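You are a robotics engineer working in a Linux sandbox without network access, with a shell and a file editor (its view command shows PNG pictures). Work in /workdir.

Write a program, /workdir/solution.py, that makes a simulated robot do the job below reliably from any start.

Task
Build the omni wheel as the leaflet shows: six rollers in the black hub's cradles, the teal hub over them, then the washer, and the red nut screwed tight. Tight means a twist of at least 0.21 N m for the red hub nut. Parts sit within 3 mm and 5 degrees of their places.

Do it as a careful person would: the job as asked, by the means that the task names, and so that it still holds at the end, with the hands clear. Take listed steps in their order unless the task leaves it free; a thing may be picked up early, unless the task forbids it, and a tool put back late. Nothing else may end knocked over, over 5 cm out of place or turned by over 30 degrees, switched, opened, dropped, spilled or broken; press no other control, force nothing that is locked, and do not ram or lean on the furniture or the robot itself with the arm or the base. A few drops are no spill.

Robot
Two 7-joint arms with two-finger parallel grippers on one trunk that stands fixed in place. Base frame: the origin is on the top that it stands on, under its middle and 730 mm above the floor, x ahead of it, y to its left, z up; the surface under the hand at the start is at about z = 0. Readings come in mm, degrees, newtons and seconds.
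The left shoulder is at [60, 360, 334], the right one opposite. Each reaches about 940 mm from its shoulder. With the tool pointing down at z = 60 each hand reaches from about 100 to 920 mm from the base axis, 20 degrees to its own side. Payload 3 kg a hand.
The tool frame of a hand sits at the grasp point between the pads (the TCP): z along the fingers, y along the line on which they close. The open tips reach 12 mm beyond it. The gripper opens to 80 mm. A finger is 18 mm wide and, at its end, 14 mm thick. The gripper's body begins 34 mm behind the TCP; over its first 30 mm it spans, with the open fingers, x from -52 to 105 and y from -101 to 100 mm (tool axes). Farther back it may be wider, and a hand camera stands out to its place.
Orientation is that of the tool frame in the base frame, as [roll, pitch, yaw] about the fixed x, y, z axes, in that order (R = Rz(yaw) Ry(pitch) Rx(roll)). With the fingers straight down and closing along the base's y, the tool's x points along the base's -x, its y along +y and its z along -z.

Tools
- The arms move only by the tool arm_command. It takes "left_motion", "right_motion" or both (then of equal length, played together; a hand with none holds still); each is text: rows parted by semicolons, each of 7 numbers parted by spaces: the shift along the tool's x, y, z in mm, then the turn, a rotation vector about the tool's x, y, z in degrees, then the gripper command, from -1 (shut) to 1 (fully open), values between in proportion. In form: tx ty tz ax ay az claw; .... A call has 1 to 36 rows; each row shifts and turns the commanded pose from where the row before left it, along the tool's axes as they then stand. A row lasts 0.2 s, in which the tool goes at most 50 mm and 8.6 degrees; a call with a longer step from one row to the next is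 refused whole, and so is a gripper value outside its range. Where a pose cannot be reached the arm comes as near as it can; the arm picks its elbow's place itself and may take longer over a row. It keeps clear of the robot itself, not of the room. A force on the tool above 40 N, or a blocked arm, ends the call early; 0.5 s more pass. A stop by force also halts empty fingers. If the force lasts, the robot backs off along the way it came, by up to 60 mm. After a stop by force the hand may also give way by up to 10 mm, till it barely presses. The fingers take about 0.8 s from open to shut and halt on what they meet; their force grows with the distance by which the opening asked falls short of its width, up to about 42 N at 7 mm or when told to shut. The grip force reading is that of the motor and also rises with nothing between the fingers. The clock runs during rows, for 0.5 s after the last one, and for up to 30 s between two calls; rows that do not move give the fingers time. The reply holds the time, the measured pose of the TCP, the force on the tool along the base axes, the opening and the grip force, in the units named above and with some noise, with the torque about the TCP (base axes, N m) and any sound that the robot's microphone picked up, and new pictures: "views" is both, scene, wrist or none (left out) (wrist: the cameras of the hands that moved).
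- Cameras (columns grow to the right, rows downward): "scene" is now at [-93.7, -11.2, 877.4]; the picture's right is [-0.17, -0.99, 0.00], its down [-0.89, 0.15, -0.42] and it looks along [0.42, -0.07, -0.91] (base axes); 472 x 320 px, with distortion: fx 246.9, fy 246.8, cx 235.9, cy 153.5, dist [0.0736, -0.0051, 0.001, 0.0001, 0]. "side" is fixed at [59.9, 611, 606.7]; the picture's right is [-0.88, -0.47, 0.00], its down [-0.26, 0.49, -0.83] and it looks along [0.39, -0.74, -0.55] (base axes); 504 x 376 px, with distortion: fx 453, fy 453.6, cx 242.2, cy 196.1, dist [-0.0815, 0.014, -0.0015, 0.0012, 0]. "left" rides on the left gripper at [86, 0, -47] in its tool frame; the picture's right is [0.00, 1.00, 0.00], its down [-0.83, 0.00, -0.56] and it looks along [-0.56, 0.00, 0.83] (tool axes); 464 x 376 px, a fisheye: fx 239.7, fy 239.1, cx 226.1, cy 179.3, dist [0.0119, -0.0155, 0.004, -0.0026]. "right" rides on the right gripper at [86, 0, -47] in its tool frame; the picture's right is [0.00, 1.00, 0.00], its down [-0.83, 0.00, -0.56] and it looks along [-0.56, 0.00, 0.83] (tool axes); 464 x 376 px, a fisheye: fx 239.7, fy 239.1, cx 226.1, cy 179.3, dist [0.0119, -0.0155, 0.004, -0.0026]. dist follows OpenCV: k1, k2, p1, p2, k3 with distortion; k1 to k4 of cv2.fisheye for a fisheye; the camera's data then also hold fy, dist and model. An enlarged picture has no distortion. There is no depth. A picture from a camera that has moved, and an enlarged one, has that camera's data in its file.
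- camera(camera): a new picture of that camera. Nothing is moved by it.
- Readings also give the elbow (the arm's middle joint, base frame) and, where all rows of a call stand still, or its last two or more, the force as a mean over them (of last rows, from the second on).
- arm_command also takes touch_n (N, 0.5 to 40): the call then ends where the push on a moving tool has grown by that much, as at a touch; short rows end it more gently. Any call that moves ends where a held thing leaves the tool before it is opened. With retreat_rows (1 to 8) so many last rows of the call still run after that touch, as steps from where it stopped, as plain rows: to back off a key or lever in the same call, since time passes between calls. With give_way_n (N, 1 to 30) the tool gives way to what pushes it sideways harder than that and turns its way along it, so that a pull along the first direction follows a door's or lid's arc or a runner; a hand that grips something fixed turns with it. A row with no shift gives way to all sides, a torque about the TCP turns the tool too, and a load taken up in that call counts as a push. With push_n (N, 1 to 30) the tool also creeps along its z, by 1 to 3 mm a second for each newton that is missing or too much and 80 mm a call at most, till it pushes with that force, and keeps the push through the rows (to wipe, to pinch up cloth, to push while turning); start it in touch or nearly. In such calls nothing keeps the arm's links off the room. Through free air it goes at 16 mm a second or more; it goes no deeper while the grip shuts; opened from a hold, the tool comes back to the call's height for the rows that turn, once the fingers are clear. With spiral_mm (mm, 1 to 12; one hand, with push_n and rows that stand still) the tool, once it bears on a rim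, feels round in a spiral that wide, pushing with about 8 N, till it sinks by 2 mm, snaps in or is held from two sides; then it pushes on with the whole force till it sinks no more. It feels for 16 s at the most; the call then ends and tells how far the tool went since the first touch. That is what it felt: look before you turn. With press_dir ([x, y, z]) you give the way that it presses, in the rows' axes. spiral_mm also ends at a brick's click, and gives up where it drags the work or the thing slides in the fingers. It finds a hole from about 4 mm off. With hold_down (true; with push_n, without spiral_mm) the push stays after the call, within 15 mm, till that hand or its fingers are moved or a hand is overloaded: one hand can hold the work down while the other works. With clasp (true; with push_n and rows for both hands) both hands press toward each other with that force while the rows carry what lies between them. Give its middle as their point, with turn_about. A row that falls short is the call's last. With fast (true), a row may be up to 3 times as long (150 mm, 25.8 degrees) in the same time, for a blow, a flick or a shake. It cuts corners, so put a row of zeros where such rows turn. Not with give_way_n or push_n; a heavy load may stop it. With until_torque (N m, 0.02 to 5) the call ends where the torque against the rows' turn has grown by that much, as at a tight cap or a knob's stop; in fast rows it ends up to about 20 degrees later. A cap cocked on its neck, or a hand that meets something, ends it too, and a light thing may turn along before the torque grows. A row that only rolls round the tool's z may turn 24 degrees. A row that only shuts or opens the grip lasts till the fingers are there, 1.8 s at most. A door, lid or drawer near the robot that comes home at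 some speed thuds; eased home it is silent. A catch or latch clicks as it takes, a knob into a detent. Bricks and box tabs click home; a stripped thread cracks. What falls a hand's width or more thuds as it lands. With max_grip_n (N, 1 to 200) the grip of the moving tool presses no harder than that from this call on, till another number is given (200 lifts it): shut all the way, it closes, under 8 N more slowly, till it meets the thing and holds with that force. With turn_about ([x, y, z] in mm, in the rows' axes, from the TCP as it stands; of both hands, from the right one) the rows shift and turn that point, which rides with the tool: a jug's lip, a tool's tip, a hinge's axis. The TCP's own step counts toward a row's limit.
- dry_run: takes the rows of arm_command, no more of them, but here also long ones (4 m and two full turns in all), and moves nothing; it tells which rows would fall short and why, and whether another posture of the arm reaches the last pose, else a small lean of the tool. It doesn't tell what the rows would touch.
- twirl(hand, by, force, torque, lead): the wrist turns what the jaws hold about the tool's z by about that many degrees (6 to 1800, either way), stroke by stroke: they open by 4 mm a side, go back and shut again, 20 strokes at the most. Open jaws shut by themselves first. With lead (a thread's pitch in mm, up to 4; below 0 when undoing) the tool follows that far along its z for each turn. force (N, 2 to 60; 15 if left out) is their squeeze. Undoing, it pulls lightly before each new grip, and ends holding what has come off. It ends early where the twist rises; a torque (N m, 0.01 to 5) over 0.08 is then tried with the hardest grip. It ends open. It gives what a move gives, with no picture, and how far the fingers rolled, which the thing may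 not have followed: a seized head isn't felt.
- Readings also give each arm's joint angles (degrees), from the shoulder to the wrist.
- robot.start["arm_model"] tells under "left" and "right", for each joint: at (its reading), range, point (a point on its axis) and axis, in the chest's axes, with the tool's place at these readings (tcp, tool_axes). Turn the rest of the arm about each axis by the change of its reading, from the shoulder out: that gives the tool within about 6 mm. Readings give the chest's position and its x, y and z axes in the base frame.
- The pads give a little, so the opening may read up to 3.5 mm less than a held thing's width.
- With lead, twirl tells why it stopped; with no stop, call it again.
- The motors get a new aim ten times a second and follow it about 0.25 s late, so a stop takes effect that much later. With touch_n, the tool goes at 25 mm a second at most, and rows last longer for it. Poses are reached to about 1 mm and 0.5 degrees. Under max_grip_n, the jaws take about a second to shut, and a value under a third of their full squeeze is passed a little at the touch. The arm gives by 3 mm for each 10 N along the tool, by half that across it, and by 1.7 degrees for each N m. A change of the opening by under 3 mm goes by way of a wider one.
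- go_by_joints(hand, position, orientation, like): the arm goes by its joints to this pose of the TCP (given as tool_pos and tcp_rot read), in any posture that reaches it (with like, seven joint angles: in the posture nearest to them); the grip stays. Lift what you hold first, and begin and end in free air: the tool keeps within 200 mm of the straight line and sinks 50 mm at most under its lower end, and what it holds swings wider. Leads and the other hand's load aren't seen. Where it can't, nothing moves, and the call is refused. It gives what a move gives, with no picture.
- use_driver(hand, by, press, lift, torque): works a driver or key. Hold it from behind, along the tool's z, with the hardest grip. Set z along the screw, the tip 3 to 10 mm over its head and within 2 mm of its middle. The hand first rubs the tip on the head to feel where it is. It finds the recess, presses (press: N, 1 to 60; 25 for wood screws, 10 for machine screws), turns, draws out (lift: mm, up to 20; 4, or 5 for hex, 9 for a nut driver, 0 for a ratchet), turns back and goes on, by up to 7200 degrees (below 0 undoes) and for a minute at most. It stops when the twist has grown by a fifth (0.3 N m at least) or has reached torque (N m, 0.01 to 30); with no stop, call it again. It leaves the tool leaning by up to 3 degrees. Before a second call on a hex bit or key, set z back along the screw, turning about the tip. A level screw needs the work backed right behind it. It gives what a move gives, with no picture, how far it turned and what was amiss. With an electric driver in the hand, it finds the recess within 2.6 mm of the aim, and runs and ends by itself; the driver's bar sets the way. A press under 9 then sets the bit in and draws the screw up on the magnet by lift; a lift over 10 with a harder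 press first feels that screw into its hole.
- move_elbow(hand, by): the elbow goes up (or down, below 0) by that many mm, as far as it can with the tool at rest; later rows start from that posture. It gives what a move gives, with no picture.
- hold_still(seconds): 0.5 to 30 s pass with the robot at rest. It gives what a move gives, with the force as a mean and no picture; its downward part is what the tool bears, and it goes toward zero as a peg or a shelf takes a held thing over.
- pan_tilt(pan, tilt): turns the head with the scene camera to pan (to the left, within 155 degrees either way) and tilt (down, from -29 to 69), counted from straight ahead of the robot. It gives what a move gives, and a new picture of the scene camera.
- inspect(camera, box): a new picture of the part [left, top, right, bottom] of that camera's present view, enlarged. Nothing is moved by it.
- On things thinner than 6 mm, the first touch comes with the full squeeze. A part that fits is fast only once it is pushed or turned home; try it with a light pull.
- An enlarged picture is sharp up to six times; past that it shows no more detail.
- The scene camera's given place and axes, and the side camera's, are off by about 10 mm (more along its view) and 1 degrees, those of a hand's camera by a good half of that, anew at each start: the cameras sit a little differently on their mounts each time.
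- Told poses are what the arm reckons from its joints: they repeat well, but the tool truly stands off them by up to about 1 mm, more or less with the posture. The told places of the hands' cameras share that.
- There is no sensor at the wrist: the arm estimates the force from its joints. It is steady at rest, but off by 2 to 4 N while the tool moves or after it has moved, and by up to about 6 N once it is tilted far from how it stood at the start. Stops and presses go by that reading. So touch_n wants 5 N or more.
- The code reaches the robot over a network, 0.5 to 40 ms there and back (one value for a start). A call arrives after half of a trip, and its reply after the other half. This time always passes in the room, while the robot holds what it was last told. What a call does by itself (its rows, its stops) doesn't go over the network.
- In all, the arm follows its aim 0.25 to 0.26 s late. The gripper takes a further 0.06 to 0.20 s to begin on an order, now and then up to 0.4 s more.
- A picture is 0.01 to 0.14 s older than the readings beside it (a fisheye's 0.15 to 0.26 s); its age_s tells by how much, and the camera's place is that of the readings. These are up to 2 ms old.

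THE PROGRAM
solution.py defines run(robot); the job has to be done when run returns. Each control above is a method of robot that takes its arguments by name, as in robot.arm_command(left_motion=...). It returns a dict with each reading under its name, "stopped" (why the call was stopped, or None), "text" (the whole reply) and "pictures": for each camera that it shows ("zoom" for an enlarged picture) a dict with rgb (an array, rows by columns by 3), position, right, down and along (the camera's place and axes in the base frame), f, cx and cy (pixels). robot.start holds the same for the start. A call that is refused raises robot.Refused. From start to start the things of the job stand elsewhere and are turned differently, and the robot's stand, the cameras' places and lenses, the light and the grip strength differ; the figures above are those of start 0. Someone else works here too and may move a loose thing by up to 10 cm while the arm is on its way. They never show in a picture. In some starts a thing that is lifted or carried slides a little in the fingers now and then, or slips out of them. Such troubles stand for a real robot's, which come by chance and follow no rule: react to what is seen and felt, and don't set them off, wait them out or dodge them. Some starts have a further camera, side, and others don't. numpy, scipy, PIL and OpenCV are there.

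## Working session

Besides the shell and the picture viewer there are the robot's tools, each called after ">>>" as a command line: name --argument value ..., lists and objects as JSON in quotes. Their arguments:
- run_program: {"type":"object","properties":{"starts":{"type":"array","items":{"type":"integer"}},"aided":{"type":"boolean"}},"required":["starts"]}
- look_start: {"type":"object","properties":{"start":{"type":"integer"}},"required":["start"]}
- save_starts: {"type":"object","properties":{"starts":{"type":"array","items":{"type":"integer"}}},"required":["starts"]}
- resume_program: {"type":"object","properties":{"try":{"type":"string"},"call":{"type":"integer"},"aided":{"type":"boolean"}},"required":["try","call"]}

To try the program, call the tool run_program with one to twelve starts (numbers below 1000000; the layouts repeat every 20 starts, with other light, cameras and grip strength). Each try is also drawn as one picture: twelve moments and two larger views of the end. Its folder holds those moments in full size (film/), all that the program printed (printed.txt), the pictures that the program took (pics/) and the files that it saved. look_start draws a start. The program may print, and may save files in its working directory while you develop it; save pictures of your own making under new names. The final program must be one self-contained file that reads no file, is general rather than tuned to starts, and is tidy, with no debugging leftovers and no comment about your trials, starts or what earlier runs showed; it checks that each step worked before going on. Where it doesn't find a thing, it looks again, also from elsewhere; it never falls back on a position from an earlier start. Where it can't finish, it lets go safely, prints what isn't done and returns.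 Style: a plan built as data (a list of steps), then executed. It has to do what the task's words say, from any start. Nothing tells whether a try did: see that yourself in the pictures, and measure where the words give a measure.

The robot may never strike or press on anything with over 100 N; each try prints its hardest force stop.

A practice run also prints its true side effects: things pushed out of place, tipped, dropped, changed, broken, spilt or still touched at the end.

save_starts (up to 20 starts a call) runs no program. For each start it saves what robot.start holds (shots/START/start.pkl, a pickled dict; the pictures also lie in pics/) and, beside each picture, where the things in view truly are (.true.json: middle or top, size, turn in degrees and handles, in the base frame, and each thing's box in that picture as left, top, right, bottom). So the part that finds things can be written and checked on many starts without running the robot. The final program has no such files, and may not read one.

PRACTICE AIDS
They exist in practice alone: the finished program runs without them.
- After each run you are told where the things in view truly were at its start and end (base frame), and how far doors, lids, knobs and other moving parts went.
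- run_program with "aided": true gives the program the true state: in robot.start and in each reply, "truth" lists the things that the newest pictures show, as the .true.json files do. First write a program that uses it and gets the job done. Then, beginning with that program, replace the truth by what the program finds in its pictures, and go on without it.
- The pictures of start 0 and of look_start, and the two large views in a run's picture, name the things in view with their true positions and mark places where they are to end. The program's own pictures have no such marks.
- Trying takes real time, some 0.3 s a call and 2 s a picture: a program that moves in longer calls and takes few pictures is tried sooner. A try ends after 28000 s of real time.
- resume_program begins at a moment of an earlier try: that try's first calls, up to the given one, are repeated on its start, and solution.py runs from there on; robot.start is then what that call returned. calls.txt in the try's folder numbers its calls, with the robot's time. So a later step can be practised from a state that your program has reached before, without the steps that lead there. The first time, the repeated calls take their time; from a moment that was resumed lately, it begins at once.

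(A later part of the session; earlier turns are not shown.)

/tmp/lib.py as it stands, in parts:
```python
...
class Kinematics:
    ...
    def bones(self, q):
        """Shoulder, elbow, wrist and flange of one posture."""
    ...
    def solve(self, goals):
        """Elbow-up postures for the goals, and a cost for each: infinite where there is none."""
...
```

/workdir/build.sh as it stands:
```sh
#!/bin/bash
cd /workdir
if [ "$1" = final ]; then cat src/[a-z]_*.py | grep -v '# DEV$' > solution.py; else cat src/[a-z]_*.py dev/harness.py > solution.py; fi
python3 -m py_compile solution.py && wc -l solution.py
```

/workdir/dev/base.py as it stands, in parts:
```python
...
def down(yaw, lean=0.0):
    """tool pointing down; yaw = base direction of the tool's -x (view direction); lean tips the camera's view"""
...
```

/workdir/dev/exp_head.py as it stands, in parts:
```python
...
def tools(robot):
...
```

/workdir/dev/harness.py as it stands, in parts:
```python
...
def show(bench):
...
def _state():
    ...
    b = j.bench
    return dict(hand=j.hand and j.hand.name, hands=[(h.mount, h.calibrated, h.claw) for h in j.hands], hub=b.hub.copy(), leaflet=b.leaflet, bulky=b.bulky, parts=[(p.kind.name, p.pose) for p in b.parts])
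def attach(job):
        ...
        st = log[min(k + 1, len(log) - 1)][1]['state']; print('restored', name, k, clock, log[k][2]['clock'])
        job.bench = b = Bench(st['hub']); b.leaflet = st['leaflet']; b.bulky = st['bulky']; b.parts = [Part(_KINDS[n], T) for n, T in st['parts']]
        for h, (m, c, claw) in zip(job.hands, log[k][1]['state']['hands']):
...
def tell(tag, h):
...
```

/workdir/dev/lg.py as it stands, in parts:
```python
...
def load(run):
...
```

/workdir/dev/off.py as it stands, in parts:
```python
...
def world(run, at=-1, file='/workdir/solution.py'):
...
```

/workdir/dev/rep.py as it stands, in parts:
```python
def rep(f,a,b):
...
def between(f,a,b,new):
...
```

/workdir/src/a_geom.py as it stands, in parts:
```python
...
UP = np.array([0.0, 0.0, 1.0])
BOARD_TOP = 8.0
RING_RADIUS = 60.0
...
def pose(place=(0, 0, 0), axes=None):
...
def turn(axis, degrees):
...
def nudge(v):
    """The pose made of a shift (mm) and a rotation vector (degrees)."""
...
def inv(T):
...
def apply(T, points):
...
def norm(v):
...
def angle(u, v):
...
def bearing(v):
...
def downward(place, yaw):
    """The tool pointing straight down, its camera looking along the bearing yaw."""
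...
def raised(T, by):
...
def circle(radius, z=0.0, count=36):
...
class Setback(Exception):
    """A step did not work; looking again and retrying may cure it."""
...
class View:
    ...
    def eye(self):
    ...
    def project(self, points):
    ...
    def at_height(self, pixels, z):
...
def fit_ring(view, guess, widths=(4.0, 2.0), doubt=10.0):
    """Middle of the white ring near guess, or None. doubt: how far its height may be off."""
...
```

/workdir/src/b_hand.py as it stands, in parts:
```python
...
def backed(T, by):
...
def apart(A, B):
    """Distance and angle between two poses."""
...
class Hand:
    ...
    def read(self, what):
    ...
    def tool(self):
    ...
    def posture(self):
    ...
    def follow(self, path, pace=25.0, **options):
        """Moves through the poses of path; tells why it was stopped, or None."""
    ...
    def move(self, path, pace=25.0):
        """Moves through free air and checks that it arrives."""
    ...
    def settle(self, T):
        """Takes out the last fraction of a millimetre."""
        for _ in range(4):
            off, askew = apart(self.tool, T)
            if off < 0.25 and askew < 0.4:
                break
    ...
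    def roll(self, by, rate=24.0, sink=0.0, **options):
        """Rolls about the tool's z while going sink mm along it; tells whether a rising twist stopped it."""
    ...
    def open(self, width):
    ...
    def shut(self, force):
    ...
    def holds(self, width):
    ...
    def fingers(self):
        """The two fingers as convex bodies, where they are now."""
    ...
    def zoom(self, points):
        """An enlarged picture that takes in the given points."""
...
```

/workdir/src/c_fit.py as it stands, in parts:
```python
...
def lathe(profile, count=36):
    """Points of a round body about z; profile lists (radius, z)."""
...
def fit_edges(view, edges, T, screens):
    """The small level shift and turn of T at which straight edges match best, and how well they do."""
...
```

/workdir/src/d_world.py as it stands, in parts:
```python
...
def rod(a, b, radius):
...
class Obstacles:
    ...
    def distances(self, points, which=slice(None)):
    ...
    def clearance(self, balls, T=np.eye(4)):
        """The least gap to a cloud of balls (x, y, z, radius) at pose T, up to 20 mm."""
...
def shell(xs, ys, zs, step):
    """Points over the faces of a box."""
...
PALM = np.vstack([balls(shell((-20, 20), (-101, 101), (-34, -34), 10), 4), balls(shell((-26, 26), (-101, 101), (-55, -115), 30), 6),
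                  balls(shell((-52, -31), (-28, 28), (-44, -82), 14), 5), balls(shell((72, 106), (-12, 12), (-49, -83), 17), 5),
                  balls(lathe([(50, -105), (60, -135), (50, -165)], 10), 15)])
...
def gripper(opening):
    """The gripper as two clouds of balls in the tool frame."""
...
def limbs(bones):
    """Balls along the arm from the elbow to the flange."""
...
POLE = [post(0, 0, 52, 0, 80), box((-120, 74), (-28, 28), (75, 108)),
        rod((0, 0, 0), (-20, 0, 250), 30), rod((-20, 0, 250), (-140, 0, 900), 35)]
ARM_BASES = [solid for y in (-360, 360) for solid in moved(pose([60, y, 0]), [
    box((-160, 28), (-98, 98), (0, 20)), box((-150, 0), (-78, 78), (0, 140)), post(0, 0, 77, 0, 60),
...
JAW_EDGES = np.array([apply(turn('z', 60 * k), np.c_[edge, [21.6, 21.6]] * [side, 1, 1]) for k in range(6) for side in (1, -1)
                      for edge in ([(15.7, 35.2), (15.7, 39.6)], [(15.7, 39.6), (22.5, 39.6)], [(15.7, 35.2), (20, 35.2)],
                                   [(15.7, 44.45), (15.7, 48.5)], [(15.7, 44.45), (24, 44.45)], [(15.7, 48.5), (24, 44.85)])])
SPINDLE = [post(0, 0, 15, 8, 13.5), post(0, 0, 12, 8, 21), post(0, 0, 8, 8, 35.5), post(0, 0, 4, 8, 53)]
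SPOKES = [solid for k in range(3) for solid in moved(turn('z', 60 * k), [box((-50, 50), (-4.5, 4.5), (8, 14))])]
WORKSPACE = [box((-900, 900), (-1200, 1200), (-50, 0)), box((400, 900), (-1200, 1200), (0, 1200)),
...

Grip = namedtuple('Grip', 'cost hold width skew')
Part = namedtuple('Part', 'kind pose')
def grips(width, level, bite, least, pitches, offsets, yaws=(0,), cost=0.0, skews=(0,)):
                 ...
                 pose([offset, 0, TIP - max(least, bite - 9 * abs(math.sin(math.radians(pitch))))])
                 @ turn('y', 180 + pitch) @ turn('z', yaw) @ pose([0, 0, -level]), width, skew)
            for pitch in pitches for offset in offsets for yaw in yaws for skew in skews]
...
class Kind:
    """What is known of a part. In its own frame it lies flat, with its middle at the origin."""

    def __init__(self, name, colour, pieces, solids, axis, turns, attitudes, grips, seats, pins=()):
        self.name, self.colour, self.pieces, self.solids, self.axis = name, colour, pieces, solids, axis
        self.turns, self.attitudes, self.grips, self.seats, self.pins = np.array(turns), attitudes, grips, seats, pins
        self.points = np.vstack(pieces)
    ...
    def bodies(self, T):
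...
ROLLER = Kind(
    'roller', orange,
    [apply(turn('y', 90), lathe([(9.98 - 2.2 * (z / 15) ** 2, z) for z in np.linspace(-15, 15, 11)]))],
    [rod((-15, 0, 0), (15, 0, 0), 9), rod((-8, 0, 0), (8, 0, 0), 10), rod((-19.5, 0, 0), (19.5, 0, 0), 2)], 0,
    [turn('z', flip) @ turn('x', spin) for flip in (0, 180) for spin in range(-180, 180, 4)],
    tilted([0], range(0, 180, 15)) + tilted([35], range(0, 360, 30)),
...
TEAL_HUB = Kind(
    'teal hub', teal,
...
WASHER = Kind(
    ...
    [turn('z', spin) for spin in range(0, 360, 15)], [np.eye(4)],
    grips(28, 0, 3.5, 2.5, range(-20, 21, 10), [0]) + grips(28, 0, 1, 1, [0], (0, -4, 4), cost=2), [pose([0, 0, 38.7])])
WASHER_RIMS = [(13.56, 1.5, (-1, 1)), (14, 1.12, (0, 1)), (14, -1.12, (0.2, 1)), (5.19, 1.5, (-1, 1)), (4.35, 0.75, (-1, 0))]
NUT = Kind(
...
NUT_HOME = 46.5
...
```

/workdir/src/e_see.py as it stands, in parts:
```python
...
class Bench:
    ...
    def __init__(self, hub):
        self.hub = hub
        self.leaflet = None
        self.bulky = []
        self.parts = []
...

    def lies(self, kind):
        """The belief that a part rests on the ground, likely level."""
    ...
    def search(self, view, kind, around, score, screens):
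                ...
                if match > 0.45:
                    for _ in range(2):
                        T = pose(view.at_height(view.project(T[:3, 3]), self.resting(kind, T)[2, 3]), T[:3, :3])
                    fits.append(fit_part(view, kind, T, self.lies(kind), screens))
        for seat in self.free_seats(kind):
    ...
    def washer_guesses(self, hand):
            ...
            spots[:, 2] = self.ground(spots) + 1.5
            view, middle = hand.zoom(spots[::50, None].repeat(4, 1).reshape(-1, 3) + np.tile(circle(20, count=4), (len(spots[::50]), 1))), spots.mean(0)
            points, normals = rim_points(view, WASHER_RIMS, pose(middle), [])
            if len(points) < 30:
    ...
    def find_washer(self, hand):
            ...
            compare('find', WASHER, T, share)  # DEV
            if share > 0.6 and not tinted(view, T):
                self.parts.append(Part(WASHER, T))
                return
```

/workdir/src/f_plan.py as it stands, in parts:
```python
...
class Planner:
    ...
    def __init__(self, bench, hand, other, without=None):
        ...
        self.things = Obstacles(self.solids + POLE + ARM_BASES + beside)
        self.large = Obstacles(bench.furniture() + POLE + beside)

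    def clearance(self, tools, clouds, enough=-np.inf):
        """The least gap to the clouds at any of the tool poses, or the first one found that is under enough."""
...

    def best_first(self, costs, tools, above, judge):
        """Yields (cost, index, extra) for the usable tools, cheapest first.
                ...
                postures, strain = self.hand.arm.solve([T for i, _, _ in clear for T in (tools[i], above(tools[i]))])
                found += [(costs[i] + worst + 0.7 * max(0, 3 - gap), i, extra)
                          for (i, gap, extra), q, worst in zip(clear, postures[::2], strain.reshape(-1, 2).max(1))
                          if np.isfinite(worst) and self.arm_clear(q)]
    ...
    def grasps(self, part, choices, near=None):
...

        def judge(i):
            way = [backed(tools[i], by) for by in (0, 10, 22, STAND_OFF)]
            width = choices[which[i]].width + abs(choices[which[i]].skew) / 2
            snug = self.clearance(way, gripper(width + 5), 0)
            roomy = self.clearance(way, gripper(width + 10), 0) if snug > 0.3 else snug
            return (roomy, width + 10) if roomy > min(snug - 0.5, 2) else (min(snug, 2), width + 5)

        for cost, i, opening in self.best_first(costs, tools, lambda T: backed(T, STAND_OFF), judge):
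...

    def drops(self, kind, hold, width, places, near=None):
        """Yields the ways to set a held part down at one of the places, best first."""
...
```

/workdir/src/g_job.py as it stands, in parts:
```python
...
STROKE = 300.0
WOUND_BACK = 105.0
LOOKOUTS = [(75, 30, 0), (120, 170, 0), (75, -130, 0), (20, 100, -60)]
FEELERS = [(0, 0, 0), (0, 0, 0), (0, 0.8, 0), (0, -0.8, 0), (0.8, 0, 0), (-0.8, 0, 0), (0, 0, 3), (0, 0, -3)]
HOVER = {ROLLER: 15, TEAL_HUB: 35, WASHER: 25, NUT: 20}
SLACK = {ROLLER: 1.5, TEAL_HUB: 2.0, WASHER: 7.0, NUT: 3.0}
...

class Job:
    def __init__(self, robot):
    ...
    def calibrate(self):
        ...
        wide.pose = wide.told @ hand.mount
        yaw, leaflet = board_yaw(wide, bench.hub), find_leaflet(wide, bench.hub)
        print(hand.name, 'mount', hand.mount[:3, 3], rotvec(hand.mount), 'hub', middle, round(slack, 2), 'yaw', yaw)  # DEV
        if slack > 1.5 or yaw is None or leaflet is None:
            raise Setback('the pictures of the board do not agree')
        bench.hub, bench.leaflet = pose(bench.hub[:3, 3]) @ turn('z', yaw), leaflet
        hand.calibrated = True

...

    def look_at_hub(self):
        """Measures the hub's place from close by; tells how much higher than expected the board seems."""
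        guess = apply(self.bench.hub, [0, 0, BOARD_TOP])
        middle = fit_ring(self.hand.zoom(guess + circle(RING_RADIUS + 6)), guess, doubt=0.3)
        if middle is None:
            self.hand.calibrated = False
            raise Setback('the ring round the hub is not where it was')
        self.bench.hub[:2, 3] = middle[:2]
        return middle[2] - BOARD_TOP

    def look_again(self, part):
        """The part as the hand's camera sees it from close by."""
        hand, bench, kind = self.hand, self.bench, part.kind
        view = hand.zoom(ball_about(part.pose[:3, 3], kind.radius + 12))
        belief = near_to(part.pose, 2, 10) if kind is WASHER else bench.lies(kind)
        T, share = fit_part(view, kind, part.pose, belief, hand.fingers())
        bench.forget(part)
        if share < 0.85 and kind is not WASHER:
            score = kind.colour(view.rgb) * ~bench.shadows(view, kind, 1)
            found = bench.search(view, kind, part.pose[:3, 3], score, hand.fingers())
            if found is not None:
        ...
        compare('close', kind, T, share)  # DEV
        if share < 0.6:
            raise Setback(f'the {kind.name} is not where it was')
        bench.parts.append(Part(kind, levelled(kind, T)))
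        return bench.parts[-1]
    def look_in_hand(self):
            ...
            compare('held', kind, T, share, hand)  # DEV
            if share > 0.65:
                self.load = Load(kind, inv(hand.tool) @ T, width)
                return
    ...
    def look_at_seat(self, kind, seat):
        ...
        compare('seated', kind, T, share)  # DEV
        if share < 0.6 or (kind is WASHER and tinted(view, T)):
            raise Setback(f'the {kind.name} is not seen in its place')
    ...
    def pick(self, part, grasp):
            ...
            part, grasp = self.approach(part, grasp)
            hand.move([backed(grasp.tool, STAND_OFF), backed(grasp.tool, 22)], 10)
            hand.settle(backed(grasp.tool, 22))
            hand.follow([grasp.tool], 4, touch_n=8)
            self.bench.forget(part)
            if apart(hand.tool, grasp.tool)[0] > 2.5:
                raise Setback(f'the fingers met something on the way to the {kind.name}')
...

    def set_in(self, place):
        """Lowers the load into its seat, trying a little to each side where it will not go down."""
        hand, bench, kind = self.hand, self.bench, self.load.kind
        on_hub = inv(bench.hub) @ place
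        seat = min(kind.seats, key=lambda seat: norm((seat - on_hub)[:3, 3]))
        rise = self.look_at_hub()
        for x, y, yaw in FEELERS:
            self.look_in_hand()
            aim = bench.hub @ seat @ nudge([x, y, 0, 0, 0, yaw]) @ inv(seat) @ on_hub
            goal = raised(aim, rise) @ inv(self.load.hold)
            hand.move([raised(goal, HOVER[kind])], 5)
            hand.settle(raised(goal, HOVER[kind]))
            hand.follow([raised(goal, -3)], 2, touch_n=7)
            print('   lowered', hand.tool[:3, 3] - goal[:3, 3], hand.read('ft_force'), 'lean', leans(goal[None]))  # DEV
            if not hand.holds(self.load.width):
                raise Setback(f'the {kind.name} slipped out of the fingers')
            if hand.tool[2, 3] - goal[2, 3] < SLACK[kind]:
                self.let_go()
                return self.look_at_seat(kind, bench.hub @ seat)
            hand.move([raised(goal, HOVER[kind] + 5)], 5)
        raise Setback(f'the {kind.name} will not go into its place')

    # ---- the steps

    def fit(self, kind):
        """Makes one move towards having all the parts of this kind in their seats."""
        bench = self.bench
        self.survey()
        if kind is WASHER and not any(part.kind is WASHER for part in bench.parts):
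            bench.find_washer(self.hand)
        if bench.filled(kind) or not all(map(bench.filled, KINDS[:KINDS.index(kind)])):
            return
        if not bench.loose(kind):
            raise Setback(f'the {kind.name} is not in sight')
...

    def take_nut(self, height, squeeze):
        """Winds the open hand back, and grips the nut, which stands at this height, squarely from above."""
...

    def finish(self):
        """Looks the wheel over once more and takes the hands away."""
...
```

```bash
cd /workdir; cat > /tmp/b.py <<'E'
import sys,pickle,glob,re; sys.path.insert(0,'dev')
import off, numpy as np
S,job,log=off.world('036_start1013',430)
from scipy.spatial.transform import Rotation
rd=dict(log[0][2])
pole=S.Obstacles(S.POLE)
def clr(h,T):
    q,c=h.arm.solve([T]); b=h.arm.bones(q[0]); L=S.limbs(b)
    d=pole.distances(L[:,:3])-L[:,3]
    P=S.apply(T,S.PALM[:,:3]); e=pole.distances(P)-S.PALM[:,3]
    return np.round(d.min(1)), d.min(0).argmin(), np.round(e.min(1)), np.round(b[1:]).tolist()
last=None
for i,(n,kw,o) in enumerate(log):
    if n=='dry_run' and i>400:
        h=job.hands[0 if 'left_motion' in kw else 1]; h.readings.update(rd)
        T=h.tool
        for r in kw[h.name+'_motion'].split(';'):
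            T=T@S.nudge(np.array(r.split(),float))
        key=T[:3,3].round().tolist()
        if key!=last: print(i,'short' if 'short' in o['text'] else 'ok',key,T[:3,2].round(2),*clr(h,T))
        last=key
    rd.update({k:v for k,v in o.items() if k!='pictures'})
E
python3 /tmp/b.py
```

```text
412 ok [302.0, -40.0, 350.0] [-0.44  0.   -0.9 ] [404. 367. 325. 233.] 3 [392. 356. 284. 240.] [[93.0, 315.0, 656.0], [336.0, 21.0, 564.0], [346.0, -40.0, 440.0]]
419 short [105.0, -170.0, 56.0] [-0.04 -0.08 -1.  ] [100.  72.  35.  24.] 6 [ 50.  32.  72. 112.] [[86.0, 150.0, 583.0], [98.0, -67.0, 256.0], [109.0, -162.0, 156.0]]
440 short [104.0, -172.0, 56.0] [-0.02 -0.05 -1.  ] [102.  76.  36.  24.] 5 [ 57.  34.  80. 113.] [[81.0, 148.0, 582.0], [97.0, -74.0, 259.0], [105.0, -167.0, 156.0]]
463 short [103.0, -171.0, 56.0] [ 0.   -0.05 -1.  ] [100.  75.  34.  22.] 5 [ 50.  33.  72. 112.] [[78.0, 149.0, 582.0], [96.0, -73.0, 258.0], [103.0, -165.0, 156.0]]
487 short [97.0, -175.0, 60.0] [ 0.12  0.   -0.99] [101.  86.  32.  10.] 5 [ 41.  43.  62. 102.] [[58.0, 146.0, 581.0], [83.0, -88.0, 267.0], [85.0, -175.0, 159.0]]
500 ok [116.0, -168.0, 56.0] [-0.33 -0.15 -0.93] [114.  81.  64.  57.] 6 [ 52.  38.  77. 126.] [[140.0, 158.0, 578.0], [128.0, -71.0, 259.0], [150.0, -153.0, 149.0]]
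513 ok [226.0, -69.0, 97.0] [-0.1   0.28 -0.95] [171. 134. 154. 131.] 5 [113.  81. 129. 150.] [[122.0, 198.0, 610.0], [218.0, -49.0, 321.0], [237.0, -97.0, 192.0]]
527 ok [227.0, -70.0, 94.0] [ 0. -0. -1.] [156. 119. 122. 116.] 7 [104.  72. 118. 129.] [[114.0, 220.0, 624.0], [195.0, 12.0, 301.0], [227.0, -70.0, 194.0]]
623 ok [302.0, -40.0, 350.0] [-0.44 -0.   -0.9 ] [404. 367. 325. 233.] 3 [392. 356. 284. 240.] [[92.0, 316.0, 656.0], [336.0, 22.0, 564.0], [346.0, -40.0, 440.0]]
```

```bash
cd /workdir; cat > /tmp/e1.py <<'E'
import sys; sys.path.insert(0,'dev')
from rep import *
# world
rep('d_world.py',"ARM_BASES = [","TRUNK_ROOM = [rod((0, 0, 100), (-20, 0, 250), 70), rod((-20, 0, 250), (-140, 0, 900), 75)]\nARM_BASES = [")
rep('d_world.py',"SPOKES = [","SPINDLE_BODY = lathe([(12, 8), (8, 36), (4, 53)])\nSPOKES = [")
rep('d_world.py',"Grip = namedtuple('Grip', 'cost hold width skew')","Grip = namedtuple('Grip', 'cost hold width skew deeper')")
rep('d_world.py',"""    With a skew, the closing fingers first swing the part round by that angle.\"\"\"""","""    With a skew, the closing fingers first swing the part round by that angle. A shallow grip goes deeper if it can.\"\"\"""")
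rep('d_world.py',"@ pose([0, 0, -level]), width, skew)","@ pose([0, 0, -level]), width, skew, 1.5 * (bite < 1.5))")
# planner
rep('f_plan.py',"        self.large = Obstacles(bench.furniture() + POLE + beside)\n","        self.large = Obstacles(bench.furniture() + POLE + beside)\n        self.trunk = Obstacles(TRUNK_ROOM)\n")
rep('f_plan.py',"""                found += [(costs[i] + worst + 0.7 * max(0, 3 - gap), i, extra)
""","""                found += [(costs[i] + worst + 0.7 * max(0, 3 - gap) + 8 * self.near_trunk(q), i, extra)
""")
rep('f_plan.py',"    def best_first(","""    def near_trunk(self, q):
        return self.trunk.clearance(limbs(self.hand.arm.bones(q))) < 0

    def best_first(""")
# seeing
rep('e_see.py',"        self.leaflet = None\n","        self.play = np.eye(4)\n        self.leaflet = None\n")
rep('e_see.py',"    def lies(self, kind):",'''    def bedded(self, view, T):
        """A washer's pose as seen, made to lie flat on the ground if it nearly does."""
        if slant(WASHER, T) > 9 or self.gap(WASHER, T) > 2.5:
            return T
        return pose(view.at_height(view.project(T[:3, 3]), self.resting(WASHER, pose(T[:3, 3]))[2, 3]))

    def lies(self, kind):''')
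rep('e_see.py',"""            view, middle = hand.zoom(spots[::50, None].repeat(4, 1).reshape(-1, 3) + np.tile(circle(20, count=4), (len(spots[::50]), 1))), spots.mean(0)
""","""            middle = spots.mean(0)
            view = hand.zoom(middle + shell((-98, 98), (-98, 98), (0, 0), 50))
""")
rep('e_see.py',"""            if share > 0.6 and not tinted(view, T):
                self.parts.append(Part(WASHER, T))""","""            if share > WASHER.sure and not tinted(view, T):
                self.parts.append(Part(WASHER, self.bedded(view, T)))""")
rep('d_world.py',"""grips, seats, pins=()):
        self.name, self.colour, self.pieces, self.solids, self.axis = name, colour, pieces, solids, axis
""","""grips, seats, pins=(), sure=0.6):
        self.name, self.colour, self.pieces, self.solids, self.axis, self.sure = name, colour, pieces, solids, axis, sure
""")
rep('d_world.py','''    """What is known of a part. In its own frame it lies flat, with its middle at the origin."""''','''    """What is known of a part. In its own frame it lies flat, with its middle at the origin.

    axis is its axis of symmetry, turns are the turns that leave it the same, and a fit better than sure is trusted."""''')
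rep('d_world.py',"(0, -4, 4), cost=2), [pose([0, 0, 38.7])])","(0, -4, 4), cost=2),\n    [pose([0, 0, 38.7])], sure=0.72)")
# job
rep('g_job.py',"""        yaw, leaflet = board_yaw(wide, bench.hub), find_leaflet(wide, bench.hub)
""","""        yaw, leaflet = board_yaw(wide, bench.hub), find_leaflet(wide, bench.hub)
""")
rep('g_job.py',"""        if slack > 1.5 or yaw is None or leaflet is None:
            raise Setback('the pictures of the board do not agree')
        bench.hub, bench.leaflet = pose(bench.hub[:3, 3]) @ turn('z', yaw), leaflet
""","""        if slack > 1.5 or yaw is None:
            raise Setback('the pictures of the board do not agree')
        bench.hub = pose(bench.hub[:3, 3]) @ turn('z', yaw)
        if leaflet is not None:
            bench.leaflet = leaflet
""")
between('g_job.py',"    def look_at_hub(self):","    def look_again(",'''    def look_at_hub(self):
        """Measures the pose of the black hub from close by: by the ring round it, and by its jaws while they show."""
        hand, bench = self.hand, self.bench
        guess = apply(bench.hub, [0, 0, BOARD_TOP])
        view = hand.zoom(guess + circle(RING_RADIUS + 6))
        middle = fit_ring(view, guess, doubt=0.3)
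        if middle is None:
            hand.calibrated = False
            raise Setback('the ring round the hub is not where it was')
        bench.hub[:2, 3] = middle[:2]
        nest = raised(bench.hub, middle[2] - BOARD_TOP)
        parts = bench.parts + ([Part(self.load.kind, hand.tool @ self.load.hold)] if self.load else [])
        screens = [body for part in parts for body in part.kind.bodies(part.pose)]
        play, match = fit_edges(view, JAW_EDGES, nest, screens + hand.fingers() + [apply(nest, SPINDLE_BODY)])
        print('   hub', middle, 'play', play[:2, 3], round(bearing(play[:3, 0]), 2), round(match, 2))  # DEV
        if match > 0.55:
            bench.play = play
        return nest @ bench.play

''')
rep('g_job.py',"""        if share < 0.6:
            raise Setback(f'the {kind.name} is not where it was')
        bench.parts.append(Part(kind, levelled(kind, T)))""","""        if share < kind.sure:
            raise Setback(f'the {kind.name} is not where it was')
        bench.parts.append(Part(kind, bench.bedded(view, T) if kind is WASHER else levelled(kind, T)))""")
rep('g_job.py',"            if share > 0.65:\n","            if share > kind.sure:\n")
rep('g_job.py',"        if share < 0.6 or (kind is WASHER and tinted(view, T)):","        if share < kind.sure or (kind is WASHER and tinted(view, T)):")
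rep('g_job.py',"        if share < 0.6:\n            raise Setback('the nut is not seen","        if share < NUT.sure:\n            raise Setback('the nut is not seen")
rep('g_job.py',"""            hand.move([backed(grasp.tool, STAND_OFF), backed(grasp.tool, 22)], 10)
            hand.settle(backed(grasp.tool, 22))
            hand.follow([grasp.tool], 4, touch_n=8)
""","""            hand.move([backed(grasp.tool, STAND_OFF), backed(grasp.tool, 20)], 10)
            hand.follow([backed(grasp.tool, 17), backed(grasp.tool, -grasp.grip.deeper)], 3, touch_n=8)
""")
rep('g_job.py',"if apart(hand.tool, grasp.tool)[0] > 2.5:","if apart(hand.tool, grasp.tool)[0] > 2.8:")
between('g_job.py',"    def set_in(self, place):","    # ---- the steps",'''    def set_in(self, place):
        """Lowers the load into its seat, trying a little to each side where it will not go down."""
        hand, bench, kind = self.hand, self.bench, self.load.kind
        seat = min(kind.seats, key=lambda seat: norm((bench.hub @ seat - place)[:3, 3]))
        symmetry = inv(bench.hub @ seat) @ place
        hub = self.look_at_hub()
        self.look_in_hand()
        feelers, along = list(FEELERS[kind]), 0.0
        for _ in range(7):
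            x, y, yaw = feelers[0]
            goal = hub @ seat @ nudge([x + along, y, 0, 0, 0, yaw]) @ symmetry @ inv(self.load.hold)
            if not self.planner().can_lower(kind, goal, self.load.width):
                break
            hand.move([raised(goal, HOVER[kind] + 8), raised(goal, HOVER[kind])], 5)
            before = hand.tool  # DEV
            hand.follow([raised(goal, HOVER[kind] - 1), raised(goal, -3)], 2, touch_n=7)
            print('   lowered', (inv(hub @ seat) @ pose(before[:3, 3] - goal[:3, 3]) @ hub @ seat)[:2, 3], (inv(hub @ seat) @ pose(hand.tool[:3, 3] - goal[:3, 3]) @ hub @ seat)[:3, 3], hand.read('ft_force'), 'lean', leans(goal[None]), 'feeler', x + along, y, yaw)  # DEV
            if not hand.holds(self.load.width):
                raise Setback(f'the {kind.name} slipped out of the fingers')
            if hand.tool[2, 3] - goal[2, 3] < SLACK[kind]:
                self.let_go()
                return self.look_at_seat(kind, bench.hub @ seat)
            stuck = inv(hub @ seat) @ hand.tool
            hand.move([raised(goal, HOVER[kind] + 10)], 5)
            hub = self.look_at_hub()
            self.look_in_hand()
            end = caught_end(stuck @ self.load.hold) if kind is ROLLER else 0
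            along -= 0.7 * end
            if not end:
                feelers = feelers[1:] + feelers[:1]
        raise Setback(f'the {kind.name} will not go into its place')

''')
rep('g_job.py',"FEELERS = [(0, 0, 0), (0, 0, 0), (0, 0.8, 0), (0, -0.8, 0), (0.8, 0, 0), (-0.8, 0, 0), (0, 0, 3), (0, 0, -3)]\nHOVER = {ROLLER: 15,",
"""ALL_ROUND = [(0, 0, 0), (0, 0, 0), (0, 0.8, 0), (0, -0.8, 0), (0.8, 0, 0), (-0.8, 0, 0)]
FEELERS = {ROLLER: [(0, 0, 0), (0, 0, 0), (0, 0.6, 0), (0, -0.6, 0), (0, 0, 2), (0, 0, -2)],
           TEAL_HUB: ALL_ROUND[:4] + [(0.8, 0, 2), (-0.8, 0, -2)], WASHER: ALL_ROUND, NUT: ALL_ROUND}
HOVER = {ROLLER: 16,""")
rep('g_job.py',"class Job:",'''def caught_end(T):
    """For a roller stuck at T in the frame of its seat: the end (1 or -1) whose body rests on a jaw, or else 0."""
    x, _, height = max(apply(T, [[15, 0, 0], [-15, 0, 0]]), key=lambda end: end[2])
    return np.sign(x) * (height > 7)


class Job:''')
rep('f_plan.py',"""        def judge(i):
            way = ([raised(tools[i], by) for by in (8 * (kind is WASHER), 15, 35)]
                   + [backed(tools[i], by) for by in (15, STAND_OFF)])
            return self.clearance(way, gripper(width + 5), 0), None

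        for cost, i, _ in self.best_first(costs, tools, lambda T: raised(T, 35), judge):
""","""        def judge(i):
            return self.room_to_drop(kind, tools[i], width), None

        for cost, i, _ in self.best_first(costs, tools, lambda T: raised(T, 35), judge):
""")
rep('f_plan.py',"    def drops(self,",'''    def room_to_drop(self, kind, tool, width):
        """The least gap to the gripper as it sets a part down at this tool pose and backs away."""
        way = [raised(tool, by) for by in (8 * (kind is WASHER), 15, 35)] + [backed(tool, by) for by in (15, STAND_OFF)]
        return self.clearance(way, gripper(width + 5), -1)

    def drops(self,''')
rep('g_job.py',"            if not self.planner().can_lower(kind, goal, self.load.width):\n","            if self.planner().room_to_drop(kind, goal, self.load.width) < -1:\n")
between('g_job.py',"    def take_nut(","    def finish(",'''    def take_nut(self, height, squeeze, wound):
        """Winds the open hand back to this wrist angle, and grips the nut, which stands at this height, from above."""
        hand = self.hand
        hand.open(37)
        hand.roll(hand.posture[6] - wound)
        hand.settle(downward(self.bench.hub[:3, 3] + UP * (height + 9), bearing(-hand.tool[:3, 0])))
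        hand.shut(squeeze)
        tell('take', hand)  # DEV
        if not hand.holds(28):
            raise Setback('the fingers did not close on the nut')

    def nut_resists(self, height):
        """Turns the nut on as far as the pads carry it, and feels whether it then stands a twist of TIGHT."""
        self.take_nut(height, TIGHTENING_SQUEEZE, 20)
        self.hand.roll(120)
        self.take_nut(height, TIGHTENING_SQUEEZE, -30)
        felt = self.hand.roll(18, rate=3, until_torque=TIGHT)
        print('    felt', felt)  # DEV
        return felt

    def tighten(self):
        """Runs the nut down its thread until it resists time after time, and ends on a turn in which the pads slip."""
        bench = self.bench
        hand = max(self.hands, key=lambda h: norm(bench.hub[:2, 3] - h.arm.points[1][:2]))
        if hand is not self.hand or not hand.calibrated or self.setbacks:
            self.call_out(hand)
        hand.open(37)
        self.travel(downward(bench.seats(NUT)[0][:3, 3] + UP * STAND_OFF, bearing(-hand.tool[:3, 0])))
        self.look_at_hub()
        height = float(np.clip(self.look_at_nut(), NUT_HOME, NUT.seats[0][2, 3]))
        hand.move([downward(bench.hub[:3, 3] + UP * (height + 25), bearing(-hand.tool[:3, 0]))], 10)
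        self.threaded, resists = True, False
        for _ in range(12):
            self.take_nut(height, SQUEEZE + 6, 105)
            sink = min(LEAD * STROKE / 360, height - NUT_HOME)
            height -= sink
            stopped = hand.roll(STROKE, sink=sink, until_torque=0.18)
            resists = (stopped or sink == 0) and all(self.nut_resists(height) for _ in range(3))
            if resists:
                self.take_nut(height, TIGHTENING_SQUEEZE, -10)
                hand.roll(60)
                break
        hand.open(37)
        hand.move([backed(hand.tool, STAND_OFF)], 8)
        if self.look_at_nut() > NUT_HOME + 2:
            raise Setback('the nut has not come down to the washer')
        if not resists:
            raise Setback(f'the nut does not resist a twist of {TIGHT} N m')
        self.tight = True

''')
rep('g_job.py',"WOUND_BACK = 105.0\n","")
rep('b_hand.py',"        for _ in range(4):\n            off, askew = apart(self.tool, T)\n            if off < 0.25 and askew < 0.4:","        for _ in range(2):\n            off, askew = apart(self.tool, T)\n            if off < 0.4 and askew < 0.5:")
E
python3 /tmp/e1.py && sed -i 's/hub=b.hub.copy(), leaflet/hub=b.hub.copy(), play=b.play, leaflet/' dev/harness.py && ./build.sh && (python3 dev/t_plan.py 0 1 2 3 4 5 6 7 8 9 > /tmp/p1.txt 2>&1 & python3 dev/t_plan.py 10 11 12 13 14 15 16 17 18 19 > /tmp/p2.txt 2>&1; wait; cat /tmp/p1.txt /tmp/p2.txt | cut -c1-230)
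```

```text
1940 solution.py
0 37s l:ro c0 L0/8 | r:ro c0 L0/8 | r:ro c0 L0/8 | r:ro* c5 L0/0E | r:ro c1 L0/8 | r:ro* c5 L0/0E | r:ro c1 L0/8 | r:ro* c6 L0/0E | r:ro c1 L0/8 | l:te c0 L0/0 | l:wa c0 L0/0 | l:nu c4 L20/20
1 4s l:ro c1 L4/8 | l:ro c3 L4/8 | l:ro c4 L8/8 | l:ro c2 L8/8 | l:ro c2 L0/8 | r:ro c1 L0/8 | l:te c1 L5/0 | l:wa c0 L0/0 | l:nu c1 L0/0
2 5s l:ro c3 L8/8 | l:ro c1 L0/8 | l:ro c0 L0/8 | r:ro c3 L12/8 | r:ro c4 L27/13 | l:ro c11 L32/30 | r:te c1 L6/0 | r:wa c1 L0/0 | r:nu c3 L10/10
3 6s l:ro c1 L0/8 | l:ro c0 L0/8 | l:ro c0 L0/8 | l:ro c1 L0/8 | r:ro c0 L0/8 | r:ro c11 L0/8K | l:te c0 L4/0 | l:wa c0 L0/0 | l:nu c2 L10/10
4 6s l:ro c3 L8/8 | l:ro c0 L0/8 | r:ro c1 L0/8 | r:ro c0 L0/8 | r:ro c0 L0/8 | r:ro c6 L16/13 | l:te c1 L7/0 | l:wa c0 L0/0 | l:nu c0 L0/0
5 5s l:ro c0 L0/8 | l:ro c2 L4/8 | r:ro c2 L8/8 | r:ro c0 L0/8 | r:ro c1 L0/8 | l:ro c4 L17/21 | l:te c0 L4/0 | l:wa c0 L0/0 | l:nu c1 L0/0
6 7s l:ro c1 L4/8 | l:ro c2 L8/8 | l:ro c2 L8/8 | l:ro c1 L0/8 | r:ro c5 L11/13 | r:ro c11 L0/8K | r:te c4 L11/10 | r:wa c1 L0/0 | r:nu c0 L0/0
7 21s l:ro c3 L11/13 | l:ro c1 L0/8 | l:ro c4 L4/8 | r:ro c0 L0/8 | r:ro* c5 L0/0E | r:ro c0 L0/8 | r:ro* c9 L12/0E | r:ro c0 L0/8 | r:te c3 L10/10 | r:wa c1 L0/0 | r:nu c1 L0/0
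8 7s l:ro c4 L0/8 | l:ro c2 L0/8 | r:ro c0 L0/8 | r:ro c2 L8/8 | r:ro c0 L0/8 | r:ro c11 L0/8 | r:te c1 L4/0 | r:wa c1 L0/0 | l:nu c0 L0/0
9 9s r:ro c0 L0/8 | r:ro c2 L10/13 | r:ro c3 L10/13 | r:ro c4 L12/8 | r:ro c6 L11/13 | r:ro c11 L0/4K | r:te c1 L4/0 | l:wa c2 L10/10 | l:nu c2 L10/10
10 8s l:ro c1 L0/8 | r:ro c2 L8/8 | r:ro c4 L13/13 | r:ro c2 L8/8 | r:ro c2 L8/8 | r:ro c13 L8/8K | r:te c2 L6/0 | r:wa c3 L10/10 | l:nu c0 L0/0
11 4s l:ro c3 L12/8 | l:ro c0 L0/8 | l:ro c1 L0/8 | l:ro c3 L8/8 | r:ro c0 L0/8 | r:ro c4 L8/8 | r:te c1 L0/0 | r:wa c3 L10/10 | r:nu c3 L10/10
12 5s l:ro c1 L0/8 | l:ro c3 L11/13 | l:ro c1 L0/8 | l:ro c2 L0/8 | r:ro c0 L0/8 | r:ro c2 L10/13 | l:te c0 L0/0 | l:wa c0 L0/0 | l:nu c8 L30/30
13 16s l:ro c0 L0/8 | r:ro c1 L0/8 | r:ro c2 L8/8 | r:ro c2 L0/8 | r:ro c15 L20/21K | l:ro* c9 L16/4E | l:ro c1 L0/8 | l:te c6 L22/30 | l:wa c0 L0/0 | l:nu c2 L10/10
14 19s l:ro c1 L0/8 | l:ro c4 L12/8 | r:ro c3 L12/8 | r:ro c8 L4/8 | r:ro c11 L0/8K | r:ro* c5 L0/0E | r:ro c0 L0/8 | r:te c1 L4/0 | r:wa c1 L0/0 | r:nu c0 L0/0
15 9s l:ro c0 L0/8 | r:ro c2 L8/8 | r:ro c3 L12/8 | r:ro c3 L8/8 | r:ro c13 L8/8K | l:ro c17 L20/21K | l:te c0 L0/0 | l:wa c0 L0/0 | l:nu c0 L0/0
16 20s l:ro c4 L0/8 | l:ro c1 L0/8 | l:ro c0 L0/8 | r:ro c0 L0/8 | r:ro c3 L12/8 | l:te* c1 L6/0 | l:ro c13 L0/8K | l:te c0 L0/0 | l:wa c0 L0/0 | l:nu c0 L0/0
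17 6s l:ro c4 L11/13 | l:ro c1 L0/8 | l:ro c1 L0/8 | r:ro c0 L0/8 | r:ro c0 L0/8 | r:ro c6 L13/13 | r:te c1 L0/0 | r:wa c1 L0/0 | r:nu c0 L0/0
18 26s l:ro c3 L11/13 | l:ro c0 L0/8 | l:ro c3 L11/13 | r:ro c3 L12/8 | r:ro* c5 L0/0E | r:ro c1 L0/8 | r:ro* c11 L0/0E | r:ro c1 L0/8 | l:te c0 L5/0 | l:wa c0 L0/0 | l:nu c4 L8/10
19 13s l:ro c2 L0/8 | r:ro c0 L0/8 | r:ro c3 L12/8 | r:ro c4 L0/8 | r:ro c5 L20/21 | r:ro* c5 L4/0E | r:ro c1 L0/8 | l:te c0 L0/0 | l:wa c0 L0/0 | l:nu c0 L0/0
```

```bash
cd /workdir; sed -i "s/b.leaflet = st\['leaflet'\]; b.bulky/b.play = st.get('play', np.eye(4)); b.leaflet = st['leaflet']; b.bulky/" dev/harness.py dev/off.py; ./build.sh
```

```text
1940 solution.py
```

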